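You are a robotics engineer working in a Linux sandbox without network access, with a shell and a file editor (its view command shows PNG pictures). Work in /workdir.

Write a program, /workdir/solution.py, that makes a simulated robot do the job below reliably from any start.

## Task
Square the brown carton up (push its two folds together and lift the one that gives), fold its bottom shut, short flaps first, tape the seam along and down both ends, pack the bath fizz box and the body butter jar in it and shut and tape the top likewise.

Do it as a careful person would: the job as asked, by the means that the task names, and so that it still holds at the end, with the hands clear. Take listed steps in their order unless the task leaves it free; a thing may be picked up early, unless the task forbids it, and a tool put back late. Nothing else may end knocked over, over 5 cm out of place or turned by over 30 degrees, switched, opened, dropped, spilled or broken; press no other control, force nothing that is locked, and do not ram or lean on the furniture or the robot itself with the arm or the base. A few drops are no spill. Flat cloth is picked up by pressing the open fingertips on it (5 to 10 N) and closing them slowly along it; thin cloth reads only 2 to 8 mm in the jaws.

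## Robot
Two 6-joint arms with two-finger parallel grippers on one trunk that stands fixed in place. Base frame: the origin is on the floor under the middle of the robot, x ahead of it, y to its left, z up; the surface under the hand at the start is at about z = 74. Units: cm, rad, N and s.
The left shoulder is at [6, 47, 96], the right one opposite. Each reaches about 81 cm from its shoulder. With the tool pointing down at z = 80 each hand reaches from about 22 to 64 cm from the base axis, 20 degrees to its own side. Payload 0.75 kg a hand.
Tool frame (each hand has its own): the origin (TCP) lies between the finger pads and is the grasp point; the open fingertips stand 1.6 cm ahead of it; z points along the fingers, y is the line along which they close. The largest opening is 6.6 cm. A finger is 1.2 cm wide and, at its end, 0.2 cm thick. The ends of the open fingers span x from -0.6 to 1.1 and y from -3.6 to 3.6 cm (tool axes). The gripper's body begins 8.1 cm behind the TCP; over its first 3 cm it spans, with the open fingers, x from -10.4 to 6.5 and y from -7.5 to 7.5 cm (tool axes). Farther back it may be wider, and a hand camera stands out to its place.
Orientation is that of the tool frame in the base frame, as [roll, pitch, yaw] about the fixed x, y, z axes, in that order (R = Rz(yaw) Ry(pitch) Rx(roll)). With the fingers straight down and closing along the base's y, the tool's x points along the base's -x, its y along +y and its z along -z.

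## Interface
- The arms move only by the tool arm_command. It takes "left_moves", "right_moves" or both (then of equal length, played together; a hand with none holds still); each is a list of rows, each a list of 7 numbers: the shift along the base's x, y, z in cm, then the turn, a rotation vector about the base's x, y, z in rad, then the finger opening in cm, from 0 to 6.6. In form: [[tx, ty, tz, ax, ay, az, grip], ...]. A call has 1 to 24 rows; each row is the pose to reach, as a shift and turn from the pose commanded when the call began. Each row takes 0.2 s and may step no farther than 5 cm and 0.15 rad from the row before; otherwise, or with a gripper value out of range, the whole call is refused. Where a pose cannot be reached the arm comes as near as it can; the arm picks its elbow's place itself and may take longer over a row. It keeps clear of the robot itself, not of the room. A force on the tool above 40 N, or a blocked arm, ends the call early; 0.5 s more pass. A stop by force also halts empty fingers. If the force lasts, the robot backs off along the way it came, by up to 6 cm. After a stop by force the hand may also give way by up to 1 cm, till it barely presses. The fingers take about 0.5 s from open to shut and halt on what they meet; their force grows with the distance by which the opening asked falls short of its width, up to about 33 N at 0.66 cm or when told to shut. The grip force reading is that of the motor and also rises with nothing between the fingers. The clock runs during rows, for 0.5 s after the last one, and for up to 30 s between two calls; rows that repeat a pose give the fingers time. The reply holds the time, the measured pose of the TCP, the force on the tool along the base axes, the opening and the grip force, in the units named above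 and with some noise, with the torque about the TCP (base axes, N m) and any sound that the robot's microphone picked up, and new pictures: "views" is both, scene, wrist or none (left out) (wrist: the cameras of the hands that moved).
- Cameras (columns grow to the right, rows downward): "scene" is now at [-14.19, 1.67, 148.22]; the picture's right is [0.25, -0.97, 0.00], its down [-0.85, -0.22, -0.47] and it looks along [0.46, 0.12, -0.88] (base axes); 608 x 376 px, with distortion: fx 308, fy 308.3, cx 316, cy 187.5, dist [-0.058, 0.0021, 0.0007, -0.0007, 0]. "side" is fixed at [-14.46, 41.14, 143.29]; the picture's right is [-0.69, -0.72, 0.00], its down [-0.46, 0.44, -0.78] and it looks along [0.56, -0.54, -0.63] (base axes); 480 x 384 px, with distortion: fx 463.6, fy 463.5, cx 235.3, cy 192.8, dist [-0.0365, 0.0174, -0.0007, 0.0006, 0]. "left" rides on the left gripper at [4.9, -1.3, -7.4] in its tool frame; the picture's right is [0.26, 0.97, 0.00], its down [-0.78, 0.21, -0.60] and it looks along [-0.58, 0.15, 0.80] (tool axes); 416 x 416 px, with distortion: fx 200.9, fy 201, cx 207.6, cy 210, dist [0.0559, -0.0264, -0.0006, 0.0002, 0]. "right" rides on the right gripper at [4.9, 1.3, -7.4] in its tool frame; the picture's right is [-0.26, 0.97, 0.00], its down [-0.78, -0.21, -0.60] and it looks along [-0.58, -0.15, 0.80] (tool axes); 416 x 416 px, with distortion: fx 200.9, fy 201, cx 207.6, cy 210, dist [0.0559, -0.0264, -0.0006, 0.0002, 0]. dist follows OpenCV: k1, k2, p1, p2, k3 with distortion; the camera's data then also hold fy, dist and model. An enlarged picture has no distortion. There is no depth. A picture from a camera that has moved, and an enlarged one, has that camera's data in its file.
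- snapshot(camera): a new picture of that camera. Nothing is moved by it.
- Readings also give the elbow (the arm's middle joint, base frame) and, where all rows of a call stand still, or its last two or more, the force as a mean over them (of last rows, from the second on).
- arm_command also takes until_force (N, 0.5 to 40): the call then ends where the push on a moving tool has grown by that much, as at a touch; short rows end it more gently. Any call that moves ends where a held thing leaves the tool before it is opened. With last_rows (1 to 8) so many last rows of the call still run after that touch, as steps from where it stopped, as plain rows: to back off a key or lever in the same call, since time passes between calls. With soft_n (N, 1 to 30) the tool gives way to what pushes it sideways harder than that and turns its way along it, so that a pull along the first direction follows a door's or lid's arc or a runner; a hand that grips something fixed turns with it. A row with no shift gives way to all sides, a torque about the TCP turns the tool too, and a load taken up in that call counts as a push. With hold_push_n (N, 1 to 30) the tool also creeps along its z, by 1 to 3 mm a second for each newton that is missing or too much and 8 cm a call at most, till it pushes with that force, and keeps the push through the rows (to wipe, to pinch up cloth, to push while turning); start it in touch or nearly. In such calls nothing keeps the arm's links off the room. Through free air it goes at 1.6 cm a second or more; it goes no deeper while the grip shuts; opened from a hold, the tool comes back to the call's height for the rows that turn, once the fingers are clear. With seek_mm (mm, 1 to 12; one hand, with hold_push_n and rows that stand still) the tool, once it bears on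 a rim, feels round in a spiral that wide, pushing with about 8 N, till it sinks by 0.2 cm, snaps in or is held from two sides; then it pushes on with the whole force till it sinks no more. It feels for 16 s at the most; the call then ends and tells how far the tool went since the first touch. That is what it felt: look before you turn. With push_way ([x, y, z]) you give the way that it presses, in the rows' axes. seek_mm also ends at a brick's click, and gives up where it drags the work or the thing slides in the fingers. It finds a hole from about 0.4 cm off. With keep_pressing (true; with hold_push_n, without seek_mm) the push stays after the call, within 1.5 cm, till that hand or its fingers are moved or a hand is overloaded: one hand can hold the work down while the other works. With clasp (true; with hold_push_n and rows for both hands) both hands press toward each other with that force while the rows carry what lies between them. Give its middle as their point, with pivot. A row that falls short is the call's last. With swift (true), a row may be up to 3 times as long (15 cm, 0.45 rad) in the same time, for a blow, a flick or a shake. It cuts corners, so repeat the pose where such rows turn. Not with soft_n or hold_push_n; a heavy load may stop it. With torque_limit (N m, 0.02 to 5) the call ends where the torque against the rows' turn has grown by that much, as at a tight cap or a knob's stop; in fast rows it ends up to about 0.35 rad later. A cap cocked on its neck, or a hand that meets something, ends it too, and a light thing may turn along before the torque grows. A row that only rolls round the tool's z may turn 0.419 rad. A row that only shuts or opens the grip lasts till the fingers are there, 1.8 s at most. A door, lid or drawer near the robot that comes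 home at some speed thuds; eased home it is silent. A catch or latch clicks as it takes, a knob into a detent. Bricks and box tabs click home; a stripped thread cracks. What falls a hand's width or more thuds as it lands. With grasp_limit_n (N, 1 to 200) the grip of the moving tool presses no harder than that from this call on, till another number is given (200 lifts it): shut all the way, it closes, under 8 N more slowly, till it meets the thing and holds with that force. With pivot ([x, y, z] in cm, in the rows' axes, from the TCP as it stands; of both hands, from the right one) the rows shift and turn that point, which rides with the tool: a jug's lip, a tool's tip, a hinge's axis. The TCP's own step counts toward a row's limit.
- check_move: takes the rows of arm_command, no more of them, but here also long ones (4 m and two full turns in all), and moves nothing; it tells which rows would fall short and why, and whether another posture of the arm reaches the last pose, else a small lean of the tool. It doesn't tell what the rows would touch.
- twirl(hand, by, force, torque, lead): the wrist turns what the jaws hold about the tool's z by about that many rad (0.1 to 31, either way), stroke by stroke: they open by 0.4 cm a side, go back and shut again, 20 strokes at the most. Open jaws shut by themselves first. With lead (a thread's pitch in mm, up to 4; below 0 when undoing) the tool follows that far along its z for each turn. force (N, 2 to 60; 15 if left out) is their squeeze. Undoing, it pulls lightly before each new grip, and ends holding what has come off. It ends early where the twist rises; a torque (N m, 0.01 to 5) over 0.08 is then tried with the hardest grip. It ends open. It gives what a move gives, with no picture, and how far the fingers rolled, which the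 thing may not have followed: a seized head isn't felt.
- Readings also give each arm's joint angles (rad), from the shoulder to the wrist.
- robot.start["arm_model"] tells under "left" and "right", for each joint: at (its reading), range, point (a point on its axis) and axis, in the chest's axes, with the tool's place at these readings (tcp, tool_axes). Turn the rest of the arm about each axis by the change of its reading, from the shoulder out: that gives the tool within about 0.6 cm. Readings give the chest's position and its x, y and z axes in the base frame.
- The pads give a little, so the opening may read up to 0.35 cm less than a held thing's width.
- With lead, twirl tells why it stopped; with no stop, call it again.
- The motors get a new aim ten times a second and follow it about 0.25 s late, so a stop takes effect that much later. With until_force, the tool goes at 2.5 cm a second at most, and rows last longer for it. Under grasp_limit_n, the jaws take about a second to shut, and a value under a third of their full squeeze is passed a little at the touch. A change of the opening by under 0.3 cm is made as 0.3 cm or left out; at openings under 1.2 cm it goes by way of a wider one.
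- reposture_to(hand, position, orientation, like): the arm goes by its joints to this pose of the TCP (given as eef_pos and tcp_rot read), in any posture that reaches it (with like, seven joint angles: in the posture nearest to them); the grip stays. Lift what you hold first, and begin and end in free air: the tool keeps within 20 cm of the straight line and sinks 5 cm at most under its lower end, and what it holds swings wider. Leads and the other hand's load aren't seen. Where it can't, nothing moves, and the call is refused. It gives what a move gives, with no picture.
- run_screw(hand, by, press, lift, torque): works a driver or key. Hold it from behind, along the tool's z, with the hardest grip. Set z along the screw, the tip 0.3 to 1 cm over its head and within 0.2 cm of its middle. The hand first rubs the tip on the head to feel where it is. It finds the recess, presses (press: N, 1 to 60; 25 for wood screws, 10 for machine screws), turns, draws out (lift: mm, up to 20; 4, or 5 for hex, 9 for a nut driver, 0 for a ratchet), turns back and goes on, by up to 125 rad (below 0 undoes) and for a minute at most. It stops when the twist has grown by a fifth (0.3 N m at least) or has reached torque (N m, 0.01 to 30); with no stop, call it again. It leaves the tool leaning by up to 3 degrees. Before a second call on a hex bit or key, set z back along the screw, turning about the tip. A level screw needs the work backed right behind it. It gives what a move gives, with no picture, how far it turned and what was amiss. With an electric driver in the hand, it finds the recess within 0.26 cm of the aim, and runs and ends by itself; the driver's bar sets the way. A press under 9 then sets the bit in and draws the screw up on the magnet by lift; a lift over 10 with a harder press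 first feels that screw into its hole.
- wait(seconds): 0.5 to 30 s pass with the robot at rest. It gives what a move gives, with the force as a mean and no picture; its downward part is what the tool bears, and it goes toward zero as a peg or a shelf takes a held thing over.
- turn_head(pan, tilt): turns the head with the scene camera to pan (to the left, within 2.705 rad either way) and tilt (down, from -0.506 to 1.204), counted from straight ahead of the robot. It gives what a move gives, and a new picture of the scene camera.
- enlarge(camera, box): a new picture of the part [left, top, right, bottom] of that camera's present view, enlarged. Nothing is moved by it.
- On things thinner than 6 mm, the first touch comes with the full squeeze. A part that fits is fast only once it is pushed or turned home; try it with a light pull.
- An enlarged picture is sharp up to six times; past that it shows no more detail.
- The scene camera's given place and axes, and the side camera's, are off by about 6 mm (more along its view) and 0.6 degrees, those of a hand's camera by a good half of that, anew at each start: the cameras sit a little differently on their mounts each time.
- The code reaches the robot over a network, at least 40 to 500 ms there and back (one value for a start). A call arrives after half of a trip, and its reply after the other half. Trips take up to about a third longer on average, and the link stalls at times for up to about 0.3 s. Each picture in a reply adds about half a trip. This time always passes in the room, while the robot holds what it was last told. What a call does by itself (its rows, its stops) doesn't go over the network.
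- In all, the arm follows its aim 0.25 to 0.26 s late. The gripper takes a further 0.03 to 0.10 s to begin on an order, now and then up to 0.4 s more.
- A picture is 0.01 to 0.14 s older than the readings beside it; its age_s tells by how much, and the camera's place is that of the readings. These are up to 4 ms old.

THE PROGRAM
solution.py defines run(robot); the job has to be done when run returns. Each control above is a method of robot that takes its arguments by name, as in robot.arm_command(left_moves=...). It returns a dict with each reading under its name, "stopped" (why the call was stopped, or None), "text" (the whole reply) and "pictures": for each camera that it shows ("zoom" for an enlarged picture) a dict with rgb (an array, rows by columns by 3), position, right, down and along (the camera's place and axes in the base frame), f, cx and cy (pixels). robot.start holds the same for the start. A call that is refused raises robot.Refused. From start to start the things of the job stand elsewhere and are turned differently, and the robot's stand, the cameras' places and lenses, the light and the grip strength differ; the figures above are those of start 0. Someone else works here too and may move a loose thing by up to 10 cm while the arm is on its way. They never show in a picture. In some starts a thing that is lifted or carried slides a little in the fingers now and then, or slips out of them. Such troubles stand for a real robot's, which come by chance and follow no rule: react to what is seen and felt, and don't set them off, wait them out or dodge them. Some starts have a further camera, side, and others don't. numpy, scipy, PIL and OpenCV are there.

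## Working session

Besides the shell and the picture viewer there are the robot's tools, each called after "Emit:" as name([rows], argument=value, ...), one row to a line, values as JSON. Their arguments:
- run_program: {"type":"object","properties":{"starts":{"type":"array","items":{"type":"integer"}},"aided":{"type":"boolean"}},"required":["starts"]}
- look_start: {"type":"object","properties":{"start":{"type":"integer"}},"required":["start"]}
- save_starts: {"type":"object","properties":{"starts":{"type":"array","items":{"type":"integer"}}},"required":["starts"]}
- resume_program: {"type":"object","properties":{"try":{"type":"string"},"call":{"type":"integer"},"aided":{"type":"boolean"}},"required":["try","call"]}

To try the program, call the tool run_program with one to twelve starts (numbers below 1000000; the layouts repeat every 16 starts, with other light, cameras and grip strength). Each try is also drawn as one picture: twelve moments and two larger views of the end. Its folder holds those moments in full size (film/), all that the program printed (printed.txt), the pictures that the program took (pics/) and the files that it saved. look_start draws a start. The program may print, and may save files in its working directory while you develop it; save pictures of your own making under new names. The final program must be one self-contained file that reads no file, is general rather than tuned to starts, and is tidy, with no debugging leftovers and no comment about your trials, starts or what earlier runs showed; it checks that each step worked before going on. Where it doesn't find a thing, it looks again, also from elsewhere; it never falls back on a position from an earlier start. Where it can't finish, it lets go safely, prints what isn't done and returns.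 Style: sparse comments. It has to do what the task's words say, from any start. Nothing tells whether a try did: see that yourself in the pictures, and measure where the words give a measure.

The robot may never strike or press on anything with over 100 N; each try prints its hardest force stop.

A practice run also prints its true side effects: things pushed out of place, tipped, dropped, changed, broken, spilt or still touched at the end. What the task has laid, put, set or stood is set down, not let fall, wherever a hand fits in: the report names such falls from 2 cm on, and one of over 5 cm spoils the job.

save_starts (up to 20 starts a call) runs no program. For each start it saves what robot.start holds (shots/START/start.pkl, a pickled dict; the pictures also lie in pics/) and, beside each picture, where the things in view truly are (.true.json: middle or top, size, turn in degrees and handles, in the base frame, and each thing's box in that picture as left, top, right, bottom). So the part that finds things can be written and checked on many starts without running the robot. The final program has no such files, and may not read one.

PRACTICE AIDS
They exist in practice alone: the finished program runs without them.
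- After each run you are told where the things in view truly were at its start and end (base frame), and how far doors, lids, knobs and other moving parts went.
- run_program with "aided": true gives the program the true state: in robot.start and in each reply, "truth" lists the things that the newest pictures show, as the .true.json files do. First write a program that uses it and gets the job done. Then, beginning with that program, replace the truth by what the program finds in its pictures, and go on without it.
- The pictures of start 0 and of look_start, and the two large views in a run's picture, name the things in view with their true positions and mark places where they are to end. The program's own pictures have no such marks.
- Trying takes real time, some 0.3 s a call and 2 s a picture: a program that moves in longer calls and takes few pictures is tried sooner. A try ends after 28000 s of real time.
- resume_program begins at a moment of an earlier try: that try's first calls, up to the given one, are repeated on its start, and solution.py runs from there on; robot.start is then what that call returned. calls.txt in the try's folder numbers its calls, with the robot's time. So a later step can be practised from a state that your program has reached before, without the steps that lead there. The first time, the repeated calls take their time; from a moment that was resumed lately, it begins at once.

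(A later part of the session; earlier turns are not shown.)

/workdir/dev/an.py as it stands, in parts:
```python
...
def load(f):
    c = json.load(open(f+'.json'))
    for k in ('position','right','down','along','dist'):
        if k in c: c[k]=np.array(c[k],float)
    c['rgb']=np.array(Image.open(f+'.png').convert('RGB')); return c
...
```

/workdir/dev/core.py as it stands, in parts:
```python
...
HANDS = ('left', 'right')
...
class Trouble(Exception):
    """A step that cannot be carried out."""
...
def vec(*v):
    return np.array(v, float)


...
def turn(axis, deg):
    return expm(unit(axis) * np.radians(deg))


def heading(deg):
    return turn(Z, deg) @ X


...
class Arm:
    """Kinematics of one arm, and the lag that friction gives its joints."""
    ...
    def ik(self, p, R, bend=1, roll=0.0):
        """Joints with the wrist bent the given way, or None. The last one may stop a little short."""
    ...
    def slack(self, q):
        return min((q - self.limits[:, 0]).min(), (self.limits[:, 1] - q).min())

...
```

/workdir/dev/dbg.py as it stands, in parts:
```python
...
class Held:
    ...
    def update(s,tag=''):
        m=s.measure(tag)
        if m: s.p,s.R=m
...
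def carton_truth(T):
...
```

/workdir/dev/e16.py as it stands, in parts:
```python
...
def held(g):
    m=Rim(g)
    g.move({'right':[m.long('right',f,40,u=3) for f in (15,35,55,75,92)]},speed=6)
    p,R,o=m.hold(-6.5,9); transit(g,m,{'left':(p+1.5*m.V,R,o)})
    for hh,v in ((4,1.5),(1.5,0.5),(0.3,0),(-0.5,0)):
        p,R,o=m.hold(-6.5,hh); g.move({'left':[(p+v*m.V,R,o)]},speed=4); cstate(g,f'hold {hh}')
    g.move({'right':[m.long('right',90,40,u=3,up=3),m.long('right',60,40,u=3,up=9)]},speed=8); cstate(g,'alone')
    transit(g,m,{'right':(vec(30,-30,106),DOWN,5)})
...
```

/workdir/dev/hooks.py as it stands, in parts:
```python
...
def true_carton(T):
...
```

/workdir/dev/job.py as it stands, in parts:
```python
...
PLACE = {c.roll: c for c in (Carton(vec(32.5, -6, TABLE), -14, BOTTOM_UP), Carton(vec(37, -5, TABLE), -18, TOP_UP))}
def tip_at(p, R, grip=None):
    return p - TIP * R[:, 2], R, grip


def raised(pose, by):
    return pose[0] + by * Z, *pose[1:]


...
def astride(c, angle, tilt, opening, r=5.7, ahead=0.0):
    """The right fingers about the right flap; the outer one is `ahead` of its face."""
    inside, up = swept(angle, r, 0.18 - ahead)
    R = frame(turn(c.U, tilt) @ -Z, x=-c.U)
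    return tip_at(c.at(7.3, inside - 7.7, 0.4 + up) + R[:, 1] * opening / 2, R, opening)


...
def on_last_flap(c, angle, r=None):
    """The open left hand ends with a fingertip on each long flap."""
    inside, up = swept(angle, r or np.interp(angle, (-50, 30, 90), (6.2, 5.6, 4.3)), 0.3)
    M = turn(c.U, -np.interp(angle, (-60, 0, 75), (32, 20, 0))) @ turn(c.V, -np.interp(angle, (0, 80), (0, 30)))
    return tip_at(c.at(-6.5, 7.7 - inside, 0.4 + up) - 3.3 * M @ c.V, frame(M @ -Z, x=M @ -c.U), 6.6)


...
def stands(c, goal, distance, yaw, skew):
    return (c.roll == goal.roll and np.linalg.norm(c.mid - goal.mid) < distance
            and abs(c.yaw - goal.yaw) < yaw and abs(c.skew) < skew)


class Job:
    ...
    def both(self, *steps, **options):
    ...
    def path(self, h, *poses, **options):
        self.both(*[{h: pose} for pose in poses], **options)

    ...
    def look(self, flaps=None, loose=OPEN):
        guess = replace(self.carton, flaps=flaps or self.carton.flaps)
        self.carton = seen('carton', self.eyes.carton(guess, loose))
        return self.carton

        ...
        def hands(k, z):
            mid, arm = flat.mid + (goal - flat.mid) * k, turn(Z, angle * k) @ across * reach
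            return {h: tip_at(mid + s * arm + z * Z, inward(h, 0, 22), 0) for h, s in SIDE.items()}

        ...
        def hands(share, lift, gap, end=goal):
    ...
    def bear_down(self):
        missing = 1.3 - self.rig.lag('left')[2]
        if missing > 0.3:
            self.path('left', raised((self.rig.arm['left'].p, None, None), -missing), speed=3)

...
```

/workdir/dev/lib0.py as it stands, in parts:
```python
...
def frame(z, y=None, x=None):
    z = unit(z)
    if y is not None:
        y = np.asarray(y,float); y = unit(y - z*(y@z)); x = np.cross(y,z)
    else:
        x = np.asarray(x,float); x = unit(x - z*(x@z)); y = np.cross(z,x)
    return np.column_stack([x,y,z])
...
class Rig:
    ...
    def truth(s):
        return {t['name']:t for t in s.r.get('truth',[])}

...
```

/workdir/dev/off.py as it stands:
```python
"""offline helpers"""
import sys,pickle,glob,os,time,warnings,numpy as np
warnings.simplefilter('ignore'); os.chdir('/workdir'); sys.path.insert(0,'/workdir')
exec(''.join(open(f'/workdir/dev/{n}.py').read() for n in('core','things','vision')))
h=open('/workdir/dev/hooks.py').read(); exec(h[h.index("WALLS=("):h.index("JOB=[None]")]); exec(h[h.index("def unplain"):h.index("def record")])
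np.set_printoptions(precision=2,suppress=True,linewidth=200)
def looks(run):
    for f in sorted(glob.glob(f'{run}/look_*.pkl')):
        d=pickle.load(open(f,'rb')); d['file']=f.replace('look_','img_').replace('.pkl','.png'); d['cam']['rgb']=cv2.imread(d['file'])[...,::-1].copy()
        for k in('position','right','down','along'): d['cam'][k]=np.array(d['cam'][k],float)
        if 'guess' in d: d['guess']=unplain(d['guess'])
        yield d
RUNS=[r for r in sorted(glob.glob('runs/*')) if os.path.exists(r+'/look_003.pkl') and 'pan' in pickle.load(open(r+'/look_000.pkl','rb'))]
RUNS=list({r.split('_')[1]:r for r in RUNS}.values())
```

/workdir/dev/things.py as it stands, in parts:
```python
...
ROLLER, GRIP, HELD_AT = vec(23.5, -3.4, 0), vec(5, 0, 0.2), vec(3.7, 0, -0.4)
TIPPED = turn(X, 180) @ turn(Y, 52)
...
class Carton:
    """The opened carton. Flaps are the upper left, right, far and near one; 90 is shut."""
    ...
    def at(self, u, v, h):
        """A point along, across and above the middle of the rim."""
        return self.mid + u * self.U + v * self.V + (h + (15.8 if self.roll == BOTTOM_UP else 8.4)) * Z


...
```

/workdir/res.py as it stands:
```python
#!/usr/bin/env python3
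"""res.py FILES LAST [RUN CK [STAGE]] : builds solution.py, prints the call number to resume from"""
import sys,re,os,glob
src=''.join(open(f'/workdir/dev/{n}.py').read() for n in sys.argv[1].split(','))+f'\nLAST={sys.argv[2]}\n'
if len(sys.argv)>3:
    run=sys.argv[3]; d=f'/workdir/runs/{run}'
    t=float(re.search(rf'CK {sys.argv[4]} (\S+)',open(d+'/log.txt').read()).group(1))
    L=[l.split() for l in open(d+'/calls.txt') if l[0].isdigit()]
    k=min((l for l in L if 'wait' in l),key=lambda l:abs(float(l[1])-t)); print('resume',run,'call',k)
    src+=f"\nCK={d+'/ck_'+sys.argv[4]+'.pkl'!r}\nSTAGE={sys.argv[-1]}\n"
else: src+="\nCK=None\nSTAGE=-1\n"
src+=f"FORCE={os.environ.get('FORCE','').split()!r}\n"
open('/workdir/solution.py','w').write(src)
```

```bash
cd /workdir && cat > dev/clr.py <<'E'
exec(open('/workdir/dev/off.py').read())
import json
fmt=lambda v,d=1:','.join(f'{x:.{d}f}' for x in v)
for run in sorted(glob.glob('runs/06[89]*')+glob.glob('runs/07[2-9]*')):
    if not os.path.exists(run+'/truth.jsonl'): continue
    G={}
    for l in open(run+'/truth.jsonl'):
        d=json.loads(l); r=d['r']; T={t['name']:t for t in d['truth'] or []}; G.update(T)
        if not d['tag'].startswith('roll_over:3') or r['left_opening']>1: continue
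        p=vec(*r['left_eef_pos']); R=Rot.from_euler('xyz',r['left_tcp_rot']).as_matrix()
        if p[2]>85.5: continue
        j=vec(*G['body butter jar']['centre'])+2.7*Z; b=G['bath fizz box']; e=heading(b['yaw']); b=vec(*b['centre'])+2.5*Z-6.25*e*np.sign(e[1])
        t=carton_truth(T); c=true_carton(T)
        s=np.sign(t.R[1,2]); fl=t.c+t.R@vec(0,11.9,7.8*s)
        print(run[5:8],run[-2:],d['tag'][-2:],'STOP' if r['stopped'] else '    ','F',fmt(r['left_force'],0),'T',fmt(r['left_ft_torque']),'z',fmt([p[2]]),'jar',fmt((j-p)@R),'box',fmt((b-p)@R),'flap',fmt((fl-p)@R),f'cz {t.c[2]:.1f}')
E
python3 dev/clr.py
```

```text
068 16 33      F -7,14,4 T -0.0,0.2,-0.1 z 81.7 jar 12.5,-7.6,-9.3 box 10.8,3.3,-7.2 flap -6.8,-1.6,-5.6 cz 78.5
068 16 36      F -7,15,5 T 0.2,0.0,-0.2 z 81.0 jar 12.1,-7.8,-9.7 box 10.4,3.2,-7.7 flap -7.2,-1.5,-6.2 cz 78.5
068 16 36      F -7,15,4 T 0.2,0.1,-0.3 z 80.6 jar 11.9,-7.7,-10.0 box 10.2,3.2,-8.0 flap -7.5,-1.5,-6.5 cz 78.5
068 19 33      F -4,19,15 T -0.2,0.5,-0.3 z 82.4 jar 10.4,-8.2,-6.6 box 8.2,2.6,-4.1 flap -6.0,1.7,-5.3 cz 78.5
068 19 36      F -5,19,15 T -0.0,0.3,-0.3 z 82.5 jar 10.4,-8.5,-6.8 box 8.4,2.3,-4.1 flap -6.0,1.8,-5.3 cz 78.5
068 21 33      F -8,18,23 T -0.2,0.5,-0.4 z 84.1 jar 16.6,-10.4,-10.9 box 15.1,0.7,-8.5 flap -5.6,3.1,-3.2 cz 78.5
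068 21 36      F -12,23,25 T 0.0,0.3,-0.3 z 84.1 jar 16.5,-10.7,-10.9 box 15.1,0.3,-8.5 flap -5.6,3.2,-3.2 cz 78.5
068 21 30      F 18,-3,-6 T -0.0,-0.2,0.2 z 84.0 jar 16.3,-16.2,-10.1 box 15.2,-5.0,-8.1 flap -5.4,-1.2,-3.9 cz 78.5
068 21 33      F 20,-3,-6 T 0.2,0.2,-0.3 z 83.2 jar 16.1,-14.5,-10.2 box 14.7,-3.4,-8.4 flap -5.9,-0.2,-4.4 cz 78.5
068 21 33      F 18,-2,-6 T 0.3,0.1,-0.3 z 83.2 jar 16.0,-13.9,-10.1 box 14.6,-2.8,-8.3 flap -5.8,0.5,-4.4 cz 78.7
068 21 33      F 19,-2,-6 T 0.3,0.1,-0.3 z 83.3 jar 16.1,-12.8,-10.2 box 14.6,-1.8,-8.3 flap -5.8,1.2,-4.4 cz 78.6
068 21 33      F 18,-1,-5 T 0.2,0.2,-0.3 z 83.3 jar 16.2,-12.1,-10.1 box 14.5,-1.0,-8.1 flap -5.8,1.8,-4.3 cz 78.6
068 21 33      F 18,0,-5 T 0.3,0.2,-0.3 z 83.1 jar 16.0,-11.2,-10.2 box 14.3,-0.1,-8.2 flap -6.1,2.5,-4.3 cz 78.5
068 21 33      F 11,8,0 T 0.1,0.2,-0.2 z 81.7 jar 15.0,-10.2,-11.3 box 13.2,0.8,-9.1 flap -7.0,3.3,-5.4 cz 78.6
068 21 36      F 7,9,3 T 0.2,0.1,-0.3 z 80.6 jar 14.3,-10.1,-12.0 box 12.5,1.0,-9.9 flap -7.4,3.4,-6.5 cz 78.8
068 21 36      F 5,11,3 T 0.2,0.2,-0.3 z 80.1 jar 14.0,-10.0,-12.4 box 12.2,1.0,-10.3 flap -7.7,3.5,-7.0 cz 78.9
068 21 30      F 2,10,-7 T -0.1,-0.2,0.2 z 83.2 jar 16.0,-14.6,-10.1 box 14.4,-3.5,-8.2 flap -5.8,-0.8,-4.5 cz 78.5
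068 21 33      F 20,-2,-6 T 0.3,0.1,-0.3 z 83.2 jar 15.9,-14.2,-10.2 box 14.4,-3.1,-8.2 flap -5.8,-0.3,-4.4 cz 78.6
068 21 33      F 20,-0,-6 T 0.2,0.1,-0.3 z 83.2 jar 15.8,-13.3,-10.3 box 14.2,-2.3,-8.2 flap -5.8,0.3,-4.5 cz 78.7
068 21 33      F 20,0,-5 T 0.1,0.2,-0.2 z 83.3 jar 16.0,-12.6,-10.2 box 14.3,-1.6,-8.0 flap -5.7,0.9,-4.4 cz 78.7
068 21 33      F 18,0,-5 T 0.2,0.1,-0.3 z 83.4 jar 16.0,-11.9,-9.9 box 14.3,-0.9,-7.8 flap -5.7,1.6,-4.3 cz 78.7
068 21 33      F 20,-0,-7 T 0.2,0.1,-0.3 z 83.2 jar 15.9,-11.1,-10.2 box 14.2,-0.1,-8.0 flap -6.0,2.2,-4.3 cz 78.6
068 21 33      F 9,8,5 T 0.2,0.1,-0.3 z 81.5 jar 14.7,-10.2,-11.5 box 13.0,0.8,-9.3 flap -7.1,3.1,-5.6 cz 78.6
068 21 36      F 6,10,4 T 0.2,0.2,-0.3 z 80.8 jar 14.3,-10.1,-12.0 box 12.5,0.9,-9.7 flap -7.4,3.1,-6.3 cz 78.8
068 21 36      F 2,14,4 T 0.2,0.1,-0.3 z 80.3 jar 14.0,-9.9,-12.3 box 12.2,1.0,-10.1 flap -7.8,3.2,-6.6 cz 78.7
068 22 33      F -10,13,4 T -0.1,0.2,-0.1 z 81.3 jar 11.7,-10.3,-8.9 box 3.6,-11.6,-1.2 flap -7.4,-5.0,-5.6 cz 78.7
068 22 36      F 4,6,4 T 0.2,0.1,-0.3 z 81.0 jar 11.4,-10.7,-9.4 box 3.3,-11.9,-1.6 flap -7.5,-5.1,-5.9 cz 78.8
068 22 36      F 2,6,4 T 0.2,0.2,-0.3 z 80.5 jar 11.0,-10.6,-9.7 box 2.9,-11.9,-2.0 flap -7.8,-5.1,-6.3 cz 78.8
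068 22 30      F 4,15,-9 T 0.1,-0.1,0.1 z 82.6 jar 13.1,-5.3,-8.0 box 5.2,-8.1,-0.7 flap -5.9,-1.0,-5.1 cz 78.9
068 22 33      F -9,22,2 T 0.1,-0.1,0.2 z 82.3 jar 12.8,-6.1,-8.1 box 4.9,-8.8,-0.8 flap -6.0,-1.7,-5.4 cz 79.1
068 22 33      F -9,20,2 T 0.1,-0.1,0.1 z 82.3 jar 12.7,-6.8,-8.1 box 4.8,-9.5,-0.8 flap -5.9,-2.4,-5.5 cz 79.2
068 22 33      F -10,20,3 T 0.1,-0.1,0.1 z 82.2 jar 12.7,-7.6,-8.0 box 4.7,-10.2,-0.8 flap -5.8,-3.2,-5.6 cz 79.3
068 22 33      F -10,20,1 T 0.0,-0.1,0.2 z 82.2 jar 12.6,-8.6,-7.9 box 4.7,-11.1,-0.6 flap -5.8,-4.1,-5.5 cz 79.2
068 22 33      F -10,19,2 T 0.1,-0.1,0.2 z 82.1 jar 12.3,-9.5,-7.9 box 4.3,-11.9,-0.6 flap -5.9,-4.8,-5.7 cz 79.3
068 22 33      F -9,20,2 T 0.3,-0.1,-0.1 z 80.5 jar 11.1,-10.3,-9.0 box 3.2,-12.6,-1.6 flap -6.7,-5.4,-6.9 cz 79.4
068 22 36      F -6,18,4 T 0.2,0.1,-0.3 z 80.1 jar 10.9,-10.5,-9.4 box 2.9,-13.0,-2.1 flap -7.1,-5.7,-7.2 cz 79.2
068 22 36      F -7,17,4 T 0.3,0.1,-0.3 z 79.7 jar 10.5,-10.5,-9.7 box 2.6,-13.0,-2.4 flap -7.4,-5.7,-7.5 cz 79.2
068 22 30      F 4,13,-9 T 0.1,-0.1,0.1 z 82.6 jar 13.0,-4.8,-8.0 box 5.1,-7.6,-0.7 flap -5.9,-0.7,-5.2 cz 79.0
068 22 33      F -10,20,2 T 0.1,-0.1,0.2 z 82.8 jar 13.0,-5.7,-7.9 box 5.1,-8.5,-0.5 flap -5.9,-1.6,-4.8 cz 79.0
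068 22 33      F -8,21,2 T 0.1,-0.1,0.2 z 82.9 jar 13.0,-6.7,-7.6 box 5.1,-9.4,-0.3 flap -5.8,-2.5,-4.8 cz 79.0
068 22 33      F -8,20,2 T 0.1,-0.1,0.2 z 82.8 jar 12.8,-7.6,-7.6 box 4.9,-10.2,-0.3 flap -5.9,-3.4,-4.9 cz 79.0
068 22 33      F -10,20,2 T 0.1,-0.1,0.2 z 82.7 jar 12.7,-8.5,-7.7 box 4.8,-11.1,-0.3 flap -5.9,-4.2,-4.9 cz 79.0
068 22 33      F -10,19,3 T 0.1,-0.1,0.2 z 82.5 jar 12.5,-9.6,-7.7 box 4.5,-12.0,-0.3 flap -5.9,-5.0,-5.1 cz 79.1
068 22 33      F -10,20,4 T 0.2,-0.3,0.0 z 81.1 jar 11.4,-10.6,-8.7 box 3.4,-13.0,-1.3 flap -6.9,-5.9,-6.2 cz 79.1
068 22 36      F -5,18,4 T 0.3,0.2,-0.4 z 80.6 jar 11.1,-10.5,-9.1 box 3.2,-13.0,-1.7 flap -7.2,-6.0,-6.7 cz 79.1
068 22 36      F -6,17,4 T 0.3,0.1,-0.3 z 80.3 jar 10.9,-10.6,-9.4 box 3.0,-13.1,-2.0 flap -7.4,-6.1,-6.9 cz 79.1
068 22 30      F 1,16,-8 T 0.1,-0.1,0.1 z 82.7 jar 12.9,-4.9,-7.8 box 5.0,-7.7,-0.5 flap -6.0,-1.0,-4.9 cz 78.8
068 22 33      F -8,21,3 T 0.1,-0.1,0.2 z 82.8 jar 12.8,-5.7,-7.7 box 5.0,-8.4,-0.4 flap -5.9,-1.8,-4.9 cz 79.0
068 22 33      F -9,21,2 T 0.0,-0.1,0.2 z 82.6 jar 12.8,-6.6,-7.8 box 4.9,-9.3,-0.5 flap -5.9,-2.6,-5.0 cz 79.0
068 22 33      F -8,20,2 T 0.1,-0.1,0.2 z 82.8 jar 12.8,-7.6,-7.7 box 4.9,-10.2,-0.4 flap -5.9,-3.5,-4.9 cz 79.0
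068 22 33      F -10,20,3 T 0.1,-0.1,0.1 z 82.6 jar 12.7,-8.6,-7.7 box 4.8,-11.1,-0.3 flap -5.9,-4.4,-5.1 cz 79.1
068 22 33      F -10,21,2 T 0.1,-0.1,0.2 z 82.4 jar 12.4,-9.4,-7.8 box 4.5,-12.0,-0.4 flap -6.0,-5.3,-5.3 cz 79.1
068 22 33      F -10,20,3 T 0.3,-0.3,-0.0 z 80.8 jar 11.3,-10.3,-8.9 box 3.4,-12.8,-1.5 flap -6.8,-6.1,-6.5 cz 79.3
068 22 36      F -8,18,3 T 0.3,0.1,-0.3 z 80.3 jar 11.0,-10.4,-9.3 box 3.1,-12.9,-1.9 flap -7.0,-6.2,-6.9 cz 79.2
068 22 36      F -10,19,5 T 0.3,0.1,-0.3 z 79.9 jar 10.8,-10.5,-9.6 box 2.8,-12.9,-2.2 flap -7.2,-6.2,-7.4 cz 79.3
068 26 33      F -6,19,20 T -0.1,0.3,-0.2 z 83.6 jar 22.4,3.7,-16.4 box 17.9,-4.9,-11.9 flap -5.3,-0.7,-4.3 cz 78.5
068 26 36      F -7,21,23 T 0.0,0.2,-0.2 z 83.6 jar 22.5,3.2,-16.5 box 17.9,-5.3,-12.0 flap -5.3,-0.6,-4.4 cz 78.5
068 28 33      F -9,15,5 T -0.0,0.2,-0.1 z 81.4 jar 14.3,-8.1,-11.1 box 12.3,2.8,-8.9 flap -6.8,1.5,-6.0 cz 78.5
068 28 36      F -6,13,4 T 0.2,0.1,-0.2 z 80.8 jar 13.9,-8.3,-11.5 box 12.0,2.6,-9.3 flap -7.1,1.5,-6.5 cz 78.5
068 28 36      F -4,14,5 T 0.1,0.1,-0.3 z 80.5 jar 13.6,-8.3,-11.8 box 11.8,2.6,-9.6 flap -7.3,1.5,-6.7 cz 78.5
069 18 33 STOP F -2,1,3 T 0.8,-0.1,0.1 z 81.4 jar 3.7,-5.5,-6.8 box 4.2,5.3,-4.4 flap 3.9,-4.2,8.3 cz 85.9
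069 18 33      F -11,8,22 T 1.4,0.6,-0.1 z 78.9 jar 3.3,-6.1,-8.2 box 1.8,7.1,-5.8 flap 1.5,-1.7,7.3 cz 85.9
069 18 33      F -7,3,-0 T -0.1,0.0,0.1 z 82.6 jar 6.4,-7.0,-6.1 box 5.3,6.1,-3.5 flap 4.3,-2.8,9.5 cz 85.9
069 18 33      F -12,8,26 T 2.0,0.9,0.1 z 78.9 jar 3.3,-7.3,-8.2 box 1.9,4.8,-5.8 flap 2.5,-4.3,5.9 cz 85.9
069 18 33 STOP F 4,-3,0 T 0.2,-0.2,0.1 z 77.8 jar 4.1,-7.6,-8.6 box 1.7,4.8,-6.7 flap 1.9,-3.9,4.5 cz 85.9
069 18 33      F -4,5,12 T 0.6,0.5,-0.1 z 79.0 jar 3.0,-5.1,-7.8 box 2.5,8.8,-6.7 flap 2.3,-1.3,6.0 cz 85.9
069 18 33      F -4,4,-3 T -0.2,0.1,-0.2 z 83.0 jar 6.6,-6.0,-5.9 box 6.2,8.1,-4.5 flap 5.7,-2.3,8.0 cz 85.9
069 18 33      F -12,10,23 T 1.8,0.6,0.1 z 79.0 jar 3.3,-6.6,-8.3 box 2.7,7.0,-6.9 flap 2.8,-3.7,5.4 cz 85.9
069 18 33 STOP F 5,-4,0 T 0.0,0.2,-0.2 z 76.8 jar 4.8,-6.6,-9.1 box 3.3,6.9,-8.4 flap 0.8,-3.9,3.6 cz 85.9
069 20 33      F -5,18,19 T -0.2,0.5,-0.3 z 83.2 jar 9.8,-12.3,-5.3 box 7.8,-1.5,-2.8 flap -6.1,1.9,-4.2 cz 78.5
069 20 36      F -4,21,22 T -0.1,0.4,-0.3 z 83.2 jar 9.7,-12.6,-5.6 box 7.8,-1.7,-2.9 flap -6.1,2.0,-4.2 cz 78.5
069 22 33      F -7,14,6 T -0.8,0.5,-0.1 z 82.2 jar 12.2,-9.5,-8.5 box 4.2,-10.9,-0.7 flap -9.1,-8.4,-6.7 cz 84.0
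069 22 36      F 2,10,7 T -0.8,0.6,-0.2 z 81.8 jar 12.0,-9.7,-9.0 box 4.1,-11.2,-1.2 flap -9.3,-8.4,-7.0 cz 83.9
069 27 33      F -8,18,3 T -0.0,0.2,-0.2 z 81.6 jar 11.8,-8.3,-8.6 box 9.5,2.5,-6.1 flap -6.7,0.7,-5.8 cz 78.6
069 27 36      F -8,18,4 T 0.2,-0.1,-0.1 z 80.9 jar 11.3,-8.5,-9.0 box 9.1,2.4,-6.6 flap -7.1,0.7,-6.3 cz 78.6
069 27 36      F -4,16,4 T 0.2,0.1,-0.3 z 80.7 jar 11.1,-8.5,-9.2 box 8.9,2.4,-6.8 flap -7.3,0.8,-6.5 cz 78.6
069 29 33      F -7,14,3 T -0.0,0.2,-0.1 z 81.6 jar 16.8,-4.2,-13.2 box 24.4,1.5,-19.3 flap -6.3,4.7,-6.0 cz 79.3
069 29 36      F -7,15,3 T 0.1,0.1,-0.2 z 81.0 jar 16.5,-4.3,-13.5 box 24.1,1.4,-19.6 flap -6.8,4.6,-6.5 cz 79.1
069 29 36      F -3,13,4 T 0.2,0.1,-0.3 z 80.7 jar 16.3,-4.4,-13.7 box 23.9,1.3,-19.8 flap -7.0,4.6,-6.7 cz 79.1
069 30 33      F -8,17,3 T -0.0,0.2,-0.1 z 81.7 jar 11.3,5.6,-8.1 box 5.0,-0.8,-2.0 flap -6.6,3.4,-5.7 cz 78.7
069 30 36      F -2,12,5 T 0.2,0.1,-0.2 z 81.2 jar 11.0,5.5,-8.4 box 4.6,-0.9,-2.4 flap -6.9,3.4,-6.2 cz 78.7
069 30 36      F -2,12,4 T 0.2,0.1,-0.3 z 80.8 jar 10.8,5.5,-8.8 box 4.4,-0.9,-2.7 flap -7.1,3.4,-6.5 cz 78.7
072 18 33      F -6,20,13 T -1.8,0.6,-0.4 z 82.7 jar 10.8,-7.7,-7.1 box 9.7,3.3,-5.3 flap -3.3,-15.7,-0.3 cz 85.0
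072 18 36      F -4,19,16 T -1.9,0.9,-0.5 z 82.5 jar 10.8,-7.8,-7.5 box 9.8,3.1,-5.6 flap -3.4,-15.7,-0.4 cz 84.9
072 18 33      F -8,18,3 T -0.1,0.2,-0.2 z 85.1 jar 11.6,-6.3,-7.6 box 10.7,4.7,-5.7 flap -6.0,-5.7,-3.1 cz 81.0
072 18 33      F -8,18,3 T 0.1,0.2,-0.1 z 81.5 jar 10.7,-7.1,-7.7 box 9.5,3.9,-6.2 flap -7.1,-4.1,-5.5 cz 78.5
072 18 36      F -2,14,4 T 0.2,0.1,-0.3 z 81.0 jar 10.4,-7.3,-8.2 box 9.3,3.7,-6.7 flap -7.5,-4.1,-5.9 cz 78.5
072 18 36      F 2,11,4 T 0.2,0.1,-0.3 z 80.7 jar 10.1,-7.4,-8.5 box 9.1,3.6,-6.9 flap -7.7,-4.1,-6.2 cz 78.5
074 31 34      F -8,18,3 T 0.0,0.3,-0.1 z 81.2 jar 19.6,-8.0,-15.7 box 13.4,-0.5,-9.9 flap -6.8,0.1,-6.2 cz 78.7
074 31 37      F -2,15,4 T 0.2,0.2,-0.3 z 80.7 jar 19.2,-8.2,-16.2 box 13.1,-0.6,-10.4 flap -7.2,0.2,-6.5 cz 78.7
074 31 37      F -3,16,4 T 0.2,0.1,-0.3 z 80.3 jar 18.9,-8.2,-16.5 box 12.8,-0.6,-10.7 flap -7.5,0.2,-6.9 cz 78.7
074 32 34 STOP F 4,-3,-0 T 0.1,-0.2,0.1 z 84.1 jar 14.0,-7.0,-11.6 box 12.5,3.9,-9.0 flap -5.9,-1.0,-2.7 cz 78.5
```

```bash
cd /workdir && cat > dev/tq.py <<'E'
exec(open('/workdir/dev/off.py').read()); exec(open('/workdir/dev/job.py').read())
S=pickle.load(open('shots/0/start.pkl','rb')); A={h:Arm(S,h) for h in HANDS}; held=(-TIPPED@(HELD_AT+vec(.3,0,0)),TIPPED)
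def roller(c,u,up,lean,v=0):
    R=turn(Z,c.yaw)@turn(Y,90-lean)@turn(X,90)@held[1].T
    return c.at(u,v,up)-R@(held[0]+held[1]@ROLLER),R
for x,y,yaw,roll in[(36.4,-1.1,-4,270),(37,-5,-18,270),(37,-7,-18,270),(37,-7,-22,270),(37,-9,-18,270),(38,-6,-14,270),(32.5,-6,-14,90),(33,-4,-8,90)]:
    c=Carton(vec(x,y,74),yaw,roll); o=[]
    for h,P in[('right',roller(c,14.5,-5,3,.3)),('right',roller(c,-9,-2.9,60)),('right',roller(c,-15,1,15)),('right',roller(c,-14,.5,60)),('left',raised(on_last_flap(c,90),-1.5)),('left',tip_at(c.at(1,5.3,-1.5),turn(c.U,-40)@frame(turn(c.V,5)@-Z,x=-c.U)))]:
        q=A[h].ik(*P[:2]); o.append('None' if q is None else f'{q[2]:.2f}/{q[4]:.2f}/{A[h].slack(q):.2f}')
    print(x,y,yaw,*o)
E
python3 dev/tq.py
```

```text
36.4 -1.1 -4 0.68/1.17/0.37 1.99/0.98/0.84 1.77/0.63/1.17 1.90/1.08/0.87 1.46/0.93/0.56 1.65/0.75/0.59
37 -5 -18 1.23/0.88/0.68 1.74/1.15/0.70 1.71/0.72/1.13 1.59/1.27/0.70 1.45/0.80/0.56 1.23/1.03/0.38
37 -7 -18 1.29/0.87/0.72 1.83/1.15/0.75 1.79/0.70/1.19 1.68/1.26/0.75 1.34/0.85/0.50 1.13/1.05/0.34
37 -7 -22 1.37/0.81/0.77 1.70/1.21/0.68 1.73/0.75/1.14 1.54/1.32/0.67 1.40/0.78/0.53 1.03/1.13/0.29
37 -9 -18 1.34/0.87/0.75 1.92/1.15/0.80 1.87/0.69/1.24 1.77/1.27/0.80 1.22/0.90/0.44 1.03/1.07/0.28
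38 -6 -14 1.11/0.97/0.61 1.92/1.09/0.80 1.80/0.66/1.20 1.79/1.19/0.81 1.32/0.88/0.49 1.22/0.98/0.38
32.5 -6 -14 1.22/1.03/0.83 1.79/1.24/0.91 1.63/0.94/1.26 1.61/1.36/0.83 1.33/1.06/0.64 1.42/0.97/0.63
33 -4 -8 0.97/1.15/0.68 1.89/1.14/0.97 1.64/0.89/1.27 1.74/1.27/0.93 1.34/1.10/0.65 1.57/0.87/0.72
```

```bash
cd /workdir && cat > ed.py <<'E'
class F:
    def __init__(s,n): s.p=f'/workdir/dev/{n}.py'; s.t=open(s.p).read()
    def __call__(s,a,b):
        assert s.t.count(a)==1,(a,s.t.count(a)); s.t=s.t.replace(a,b); open(s.p,'w').write(s.t)
E
python3 - <<'E'
from ed import F
rep=F('job')
rep("""        if self.look((88, 88, 90, 90), (15, 4, 0, 0)).flaps[0] < 45:
            raise Trouble('the left flap is not down')
        self.pinned = True
""","""        c = self.look((88, 88, 90, 90), (15, 4, 0, 0))
        if c.flaps[0] < 45:
            raise Trouble('the left flap is not down')
        self.pinned, goal = True, PLACE[c.roll]
        if not stands(c, goal, 1.3, 4, 90):
            self.bear_down()
            spin = turn(Z, goal.yaw - c.yaw)
            self.both({h: (goal.mid + spin @ (arm.p - c.mid) - 0.4 * Z * (h == 'right'), spin @ arm.R, None)
                       for h, arm in self.rig.arm.items()}, speed=2.5, spin=0.15)
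            c = self.look()
""")
rep("""            lifts = np.interp(ks, (0.3, 0.5, 0.8, 1), (3, 3 if soft else 7, 3, 1.3))
            self.both(*[hands(k, lift, gap) for k, lift in zip(ks, lifts)], speed=8)
""","""            lifts = np.interp(ks, (0.3, 0.5, 0.8, 1), (3, 3, 3, 1.3) if soft else (3, 7, 4, 3.1))
            self.both(*[hands(k, lift, gap) for k, lift in zip(ks, lifts)], speed=6, spin=0.35)
""")
rep("np.arange(0.7, -2.5 if soft else 0, -0.4)","np.arange(lifts[-1] - 0.6, -2.5 if soft else 0, -0.4)")
rep("""            c = self.look()
        self.path('right', astride(c, 90, 35, 2.5, 5, -3)""","""            self.carton = replace(goal, flaps=c.flaps)
            c = self.look()
        self.path('right', astride(c, 90, 35, 2.5, 5, -3)""")
E
./res.py core,things,stub,job,hooks 99; JIT=2,2,7 python3 dev/mock.py 3 | tail -3;  ./res.py core,things,vision,job,hooks 99
```

```text
calls 400 clock 748
left qmin [ 0.46 -0.09  0.67 -2.36 -1.45 -1.35] qmax [1.38 1.05 2.31 1.17 1.6  2.99]
right qmin [-0.39 -0.42  1.06 -2.83 -1.66 -2.79] qmax [2.   0.83 2.76 1.96 1.66 3.  ]
```

Emit:
run_program(starts=[31,33,34,23], aided=true)

```text
start 31: the program ran to its end; ended at 740 s after 456 calls; force stops 0; side effects: none; picture: runs/075_start31/film.png
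truly, at the start (base frame, cm): brown carton middle [41.4, -13.0, 74.2], turned -90.0 degrees; bath fizz box middle [46.4, 24.6, 77.4], turned -119.0 degrees; brown carton inside top [37.7, -13.0, 81.8], turned -90.0 degrees; body butter jar middle [38.6, 29.4, 77.6], turned -122.0 degrees; brown carton front bottom flap middle [33.3, -13.0, 74.2], turned to 0.0 degrees (shut 90.0, open 0.0); brown carton left bottom flap middle [33.7, -10.0, 74.8], turned to 0.0 degrees (shut 90.0, open 0.0); brown carton left wall middle [41.4, -10.0, 74.8], turned to 2.0 degrees (shut 90.0, open 0.0); brown carton back wall middle [41.4, -28.0, 75.1], turned to 178.0 degrees (shut 90.0, open 0.0); brown carton back bottom flap middle [33.3, -28.0, 75.1], turned to 0.0 degrees (shut 90.0, open 0.0); brown carton left top flap middle [49.2, -10.0, 74.8], turned to 0.0 degrees (shut 90.0, open 0.0); brown carton front top flap middle [49.6, -13.0, 74.2], turned to 0.0 degrees (shut 90.0, open 0.0); brown carton right bottom flap middle [33.7, -31.0, 74.4], turned to -0.0 degrees (shut 90.0, open 0.0); brown carton right wall middle [41.4, -31.0, 74.4], turned to 2.0 degrees (shut 90.0, open 0.0); brown carton back top flap middle [49.6, -28.0, 75.1], turned to 0.0 degrees (shut 90.0, open 0.0); order board middle [42.3, 27.1, 74.4], turned -122.0 degrees; brown carton right top flap middle [49.2, -31.0, 74.4], turned to -0.0 degrees (shut 90.0, open 0.0)
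truly, at the end (base frame, cm): bath fizz box middle [32.9, -6.5, 77.2], turned -17.0 degrees; brown carton inside top [37.2, -4.8, 74.8], turned -15.0 degrees; body butter jar middle [44.3, -5.1, 77.4], turned -171.0 degrees; brown carton left top flap middle [30.7, -2.9, 82.4], turned to 90.0 degrees (shut 90.0, open 0.0); brown carton front top flap middle [38.2, -1.1, 82.8], turned to 90.3 degrees (shut 90.0, open 0.0); red tape gun middle [45.9, -47.9, 76.9], turned 11.0 degrees; brown carton left wall middle [27.0, -2.0, 78.5], turned to 88.7 degrees (shut 90.0, open 0.0); order board middle [42.3, 27.1, 74.4], turned -122.0 degrees; brown carton back top flap middle [36.4, -8.6, 82.8], turned to 90.2 degrees (shut 90.0, open 0.0); brown carton right top flap middle [43.9, -6.7, 82.4], turned to 90.0 degrees (shut 90.0, open 0.0); brown carton left bottom flap middle [30.7, -2.9, 74.5], turned to 89.7 degrees (shut 90.0, open 0.0); brown carton front bottom flap middle [38.2, -1.1, 74.2], turned to 90.0 degrees (shut 90.0, open 0.0); brown carton back wall middle [35.4, -12.3, 78.5], turned to 91.3 degrees (shut 90.0, open 0.0); brown carton back bottom flap middle [36.4, -8.6, 74.2], turned to 90.0 degrees (shut 90.0, open 0.0); brown carton right wall middle [47.6, -7.7, 78.5], turned to 88.7 degrees (shut 90.0, open 0.0)
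truly, parts that move: brown carton front bottom flap turns from 90 (shut) to 0 (open) degrees: 0 at the start, -95.2 to 90.3 on the way, 90 at the end; brown carton left bottom flap turns from 90 (shut) to 0 (open) degrees: 0 at the start, 0 to 93.9 on the way, 89.7 at the end; brown carton left wall turns from 90 (shut) to 0 (open) degrees: 2 at the start, 2 to 135 on the way, 88.7 at the end; brown carton back wall turns from 90 (shut) to 0 (open) degrees: 178 at the start, 45 to 178 on the way, 91.3 at the end; brown carton back bottom flap turns from 90 (shut) to 0 (open) degrees: 0 at the start, -94.4 to 90.3 on the way, 90 at the end; brown carton left top flap turns from 90 (shut) to 0 (open) degrees: 0 at the start, -1.5 to 102.1 on the way, 90 at the end; brown carton front top flap turns from 90 (shut) to 0 (open) degrees: 0 at the start, -95.5 to 90.3 on the way, 90.3 at the end; brown carton right bottom flap turns from 90 (shut) to 0 (open) degrees: -0 at the start, -0 to 104 on the way, 89.7 at the end
done

start 33: the program ran to its end; ended at 847 s after 474 calls; force stops 0; side effects: none; picture: runs/075_start33/film.png
truly, at the start (base frame, cm): brown carton middle [36.9, 3.9, 74.2], turned 2.0 degrees; bath fizz box middle [46.8, 29.2, 77.4], turned -102.0 degrees; brown carton inside top [37.0, 0.2, 81.8], turned 2.0 degrees; body butter jar middle [38.0, 31.6, 77.6], turned -105.0 degrees; brown carton left bottom flap middle [34.1, -3.9, 74.8], turned to 0.0 degrees (shut 90.0, open 0.0); brown carton left wall middle [33.9, 3.8, 74.8], turned to 2.0 degrees (shut 90.0, open 0.0); brown carton front bottom flap middle [37.2, -4.2, 74.2], turned to 0.0 degrees (shut 90.0, open 0.0); order board middle [42.1, 30.5,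 74.4], turned -105.0 degrees; brown carton left top flap middle [33.7, 11.6, 74.8], turned to 0.0 degrees (shut 90.0, open 0.0); brown carton front top flap middle [36.7, 12.0, 74.2], turned to 0.0 degrees (shut 90.0, open 0.0); brown carton back bottom flap middle [52.1, -3.7, 75.1], turned to 0.0 degrees (shut 90.0, open 0.0); brown carton back wall middle [51.9, 4.4, 75.1], turned to 178.0 degrees (shut 90.0, open 0.0); brown carton back top flap middle [51.6, 12.5, 75.1], turned to 0.0 degrees (shut 90.0, open 0.0)
truly, at the end (base frame, cm): brown carton middle [39.3, 3.0, 78.5], turned -13.0 degrees; bath fizz box middle [34.5, -5.9, 77.2], turned -16.0 degrees; brown carton inside top [37.7, -4.5, 74.8], turned -13.0 degrees; body butter jar middle [45.6, -4.5, 77.4], turned -150.0 degrees; brown carton front top flap middle [38.5, -0.8, 82.8], turned to 90.1 degrees (shut 90.0, open 0.0); brown carton left top flap middle [31.0, -3.0, 82.4], turned to 89.8 degrees (shut 90.0, open 0.0); red tape gun middle [40.2, -38.2, 76.9], turned 9.0 degrees; brown carton left wall middle [27.3, -2.2, 78.5], turned to 89.3 degrees (shut 90.0, open 0.0); order board middle [42.1, 30.5, 74.4], turned -105.0 degrees; brown carton back top flap middle [37.0, -8.3, 82.8], turned to 90.0 degrees (shut 90.0, open 0.0); brown carton right top flap middle [44.4, -6.1, 82.4], turned to 89.8 degrees (shut 90.0, open 0.0); brown carton left bottom flap middle [31.0, -3.0, 74.5], turned to 89.7 degrees (shut 90.0, open 0.0); brown carton front bottom flap middle [38.5, -0.8, 74.2], turned to 90.0 degrees (shut 90.0, open 0.0); brown carton back wall middle [36.1, -12.1, 78.5], turned to 90.7 degrees (shut 90.0, open 0.0); brown carton right wall middle [48.2, -6.9, 78.5], turned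 to 89.3 degrees (shut 90.0, open 0.0); brown carton back bottom flap middle [37.0, -8.3, 74.2], turned to 90.0 degrees (shut 90.0, open 0.0)
truly, parts that move: brown carton left bottom flap turns from 90 (shut) to 0 (open) degrees: 0 at the start, 0 to 102.2 on the way, 89.7 at the end; brown carton left wall turns from 90 (shut) to 0 (open) degrees: 2 at the start, 2 to 135 on the way, 89.3 at the end; brown carton front bottom flap turns from 90 (shut) to 0 (open) degrees: 0 at the start, -101.8 to 90.2 on the way, 90 at the end; brown carton left top flap turns from 90 (shut) to 0 (open) degrees: 0 at the start, -0.3 to 104.3 on the way, 89.8 at the end; brown carton front top flap turns from 90 (shut) to 0 (open) degrees: 0 at the start, -102.5 to 90.1 on the way, 90.1 at the end; brown carton back bottom flap turns from 90 (shut) to 0 (open) degrees: 0 at the start, -101.4 to 90.3 on the way, 90 at the end; brown carton back wall turns from 90 (shut) to 0 (open) degrees: 178 at the start, 45 to 178 on the way, 90.7 at the end; brown carton back top flap turns from 90 (shut) to 0 (open) degrees: 0 at the start, -100.1 to 90.3 on the way, 90 at the end
done

start 34: the program ran to its end; ended at 981 s after 563 calls; force stops 0; side effects: none; picture: runs/075_start34/film.png
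truly, at the start (base frame, cm): brown carton middle [33.7, -7.3, 74.2], turned -97.0 degrees; bath fizz box middle [45.5, 19.2, 77.4], turned -84.0 degrees; brown carton inside top [30.0, -6.8, 81.8], turned -97.0 degrees; body butter jar middle [36.4, 18.8, 77.6], turned -87.0 degrees; order board middle [40.7, 19.0, 74.4], turned -87.0 degrees; brown carton left wall middle [34.1, -4.3, 74.8], turned to 2.0 degrees (shut 90.0, open 0.0); brown carton left top flap middle [41.7, -5.2, 74.8], turned to 0.0 degrees (shut 90.0, open 0.0); brown carton left bottom flap middle [26.4, -3.3, 74.8], turned to 0.0 degrees (shut 90.0, open 0.0); brown carton front top flap middle [41.8, -8.3, 74.2], turned to 0.0 degrees (shut 90.0, open 0.0); brown carton front bottom flap middle [25.6, -6.3, 74.2], turned to 0.0 degrees (shut 90.0, open 0.0); brown carton back wall middle [31.8, -22.1, 75.1], turned to 178.0 degrees (shut 90.0, open 0.0); brown carton back top flap middle [39.9, -23.2, 75.1], turned to 0.0 degrees (shut 90.0, open 0.0); brown carton back bottom flap middle [23.8, -21.1, 75.1], turned to 0.0 degrees (shut 90.0, open 0.0); carton leaflet middle [72.0, -5.1, 87.3], turned -105.0 degrees
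truly, at the end (base frame, cm): brown carton middle [39.7, 2.4, 78.7], turned -16.0 degrees; bath fizz box middle [34.6, -6.3, 77.3], turned -15.0 degrees; brown carton inside top [37.7, -4.9, 74.9], turned -16.0 degrees; body butter jar middle [45.7, -5.5, 77.5], turned -115.0 degrees; red tape gun middle [40.0, -47.9, 76.9], turned 14.0 degrees; brown carton front top flap middle [38.7, -1.3, 82.9], turned to 90.3 degrees (shut 90.0, open 0.0); brown carton left top flap middle [31.4, -3.1, 82.5], turned to 90.0 degrees (shut 90.0, open 0.0); order board middle [40.7, 19.0, 74.4], turned -87.0 degrees; brown carton left wall middle [27.6, -2.2, 78.6], turned to 87.5 degrees (shut 90.0, open 0.0); brown carton back top flap middle [37.2, -8.9, 82.8], turned to 90.2 degrees (shut 90.0, open 0.0); brown carton left bottom flap middle [31.4, -3.0, 74.6], turned to 89.7 degrees (shut 90.0, open 0.0); brown carton right top flap middle [44.5, -7.1, 82.5], turned to 90.0 degrees (shut 90.0, open 0.0); brown carton front bottom flap middle [38.7, -1.2, 74.3], turned to 89.2 degrees (shut 90.0, open 0.0); brown carton back wall middle [36.2, -12.6, 78.5], turned to 92.5 degrees (shut 90.0, open 0.0)
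truly, parts that move: brown carton left wall turns from 90 (shut) to 0 (open) degrees: 2 at the start, 2 to 135 on the way, 87.5 at the end; brown carton left top flap turns from 90 (shut) to 0 (open) degrees: 0 at the start, -0.9 to 104 on the way, 90 at the end; brown carton left bottom flap turns from 90 (shut) to 0 (open) degrees: 0 at the start, 0 to 106.6 on the way, 89.7 at the end; brown carton front top flap turns from 90 (shut) to 0 (open) degrees: 0 at the start, -101.3 to 90.3 on the way, 90.3 at the end; brown carton front bottom flap turns from 90 (shut) to 0 (open) degrees: 0 at the start, -102.7 to 89.6 on the way, 89.2 at the end; brown carton back wall turns from 90 (shut) to 0 (open) degrees: 178 at the start, 45 to 178 on the way, 92.5 at the end; brown carton back top flap turns from 90 (shut) to 0 (open) degrees: 0 at the start, -90.4 to 90.3 on the way, 90.2 at the end; brown carton back bottom flap turns from 90 (shut) to 0 (open) degrees: 0 at the start, -99 to 90.3 on the way, 89.2 at the end
retry t=384 tape the strip of tape is not whole
retry t=469 tape the strip of tape is not whole
done

start 23: the program ran to its end; ended at 957 s after 554 calls; force stops 0; side effects: none; picture: runs/075_start23/film.png
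truly, at the start (base frame, cm): brown carton middle [36.2, 8.2, 74.2], turned -105.0 degrees; bath fizz box middle [46.1, 31.9, 77.4], turned -83.0 degrees; brown carton inside top [32.6, 9.1, 81.8], turned -105.0 degrees; body butter jar middle [37.0, 31.3, 77.6], turned -86.0 degrees; brown carton back wall middle [32.4, -6.3, 75.1], turned to 178.0 degrees (shut 90.0, open 0.0); brown carton back top flap middle [40.3, -8.4, 75.1], turned to 0.0 degrees (shut 90.0, open 0.0); brown carton back bottom flap middle [24.5, -4.3, 75.1], turned to 0.0 degrees (shut 90.0, open 0.0); brown carton front top flap middle [44.0, 6.1, 74.2], turned to 0.0 degrees (shut 90.0, open 0.0); brown carton left wall middle [36.9, 11.1, 74.8], turned to 2.0 degrees (shut 90.0, open 0.0); brown carton left top flap middle [44.4, 9.2, 74.8], turned to 0.0 degrees (shut 90.0, open 0.0); brown carton front bottom flap middle [28.3, 10.2, 74.2], turned to 0.0 degrees (shut 90.0, open 0.0); brown carton left bottom flap middle [29.4, 13.0, 74.8], turned to 0.0 degrees (shut 90.0, open 0.0); order board middle [41.3, 31.6, 74.4], turned -86.0 degrees; carton leaflet middle [69.9, 0.7, 87.3], turned -85.0 degrees; red tape gun middle [41.0, -38.0, 76.9], turned 10.0 degrees
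truly, at the end (base frame, cm): brown carton middle [39.4, 3.2, 78.5], turned -14.0 degrees; bath fizz box middle [34.3, -4.9, 77.2], turned -15.0 degrees; brown carton inside top [37.5, -4.3, 74.8], turned -14.0 degrees; body butter jar middle [44.8, -4.7, 77.4], turned -139.0 degrees; brown carton front top flap middle [38.4, -0.5, 82.8], turned to 90.0 degrees (shut 90.0, open 0.0); brown carton left top flap middle [30.9, -2.6, 82.4], turned to 89.7 degrees (shut 90.0, open 0.0); red tape gun middle [40.4, -37.8, 76.9], turned 10.0 degrees; brown carton left wall middle [27.2, -1.7, 78.5], turned to 89.7 degrees (shut 90.0, open 0.0); order board middle [41.3, 31.6, 74.4], turned -86.0 degrees; brown carton back top flap middle [36.6, -8.1, 82.8], turned to 90.0 degrees (shut 90.0, open 0.0); brown carton right top flap middle [44.2, -6.0, 82.4], turned to 89.7 degrees (shut 90.0, open 0.0); brown carton left bottom flap middle [30.9, -2.6, 74.5], turned to 89.7 degrees (shut 90.0, open 0.0); brown carton front bottom flap middle [38.4, -0.5, 74.2], turned to 90.0 degrees (shut 90.0, open 0.0); brown carton back wall middle [35.7, -11.8, 78.5], turned to 90.3 degrees (shut 90.0, open 0.0); brown carton right wall middle [47.9, -6.9, 78.5], turned to 89.7 degrees (shut 90.0, open 0.0)
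truly, parts that move: brown carton back wall turns from 90 (shut) to 0 (open) degrees: 178 at the start, 45 to 178 on the way, 90.3 at the end; brown carton back top flap turns from 90 (shut) to 0 (open) degrees: 0 at the start, -98.5 to 90.3 on the way, 90 at the end; brown carton back bottom flap turns from 90 (shut) to 0 (open) degrees: 0 at the start, -98.1 to 90.3 on the way, 90 at the end; brown carton front top flap turns from 90 (shut) to 0 (open) degrees: 0 at the start, -94.7 to 90.3 on the way, 90 at the end; brown carton left wall turns from 90 (shut) to 0 (open) degrees: 2 at the start, 2 to 135 on the way, 89.7 at the end; brown carton left top flap turns from 90 (shut) to 0 (open) degrees: 0 at the start, 0 to 100.9 on the way, 89.7 at the end; brown carton front bottom flap turns from 90 (shut) to 0 (open) degrees: 0 at the start, -97.6 to 90.3 on the way, 90 at the end; brown carton left bottom flap turns from 90 (shut) to 0 (open) degrees: 0 at the start, 0 to 98.6 on the way, 89.7 at the end
done
```

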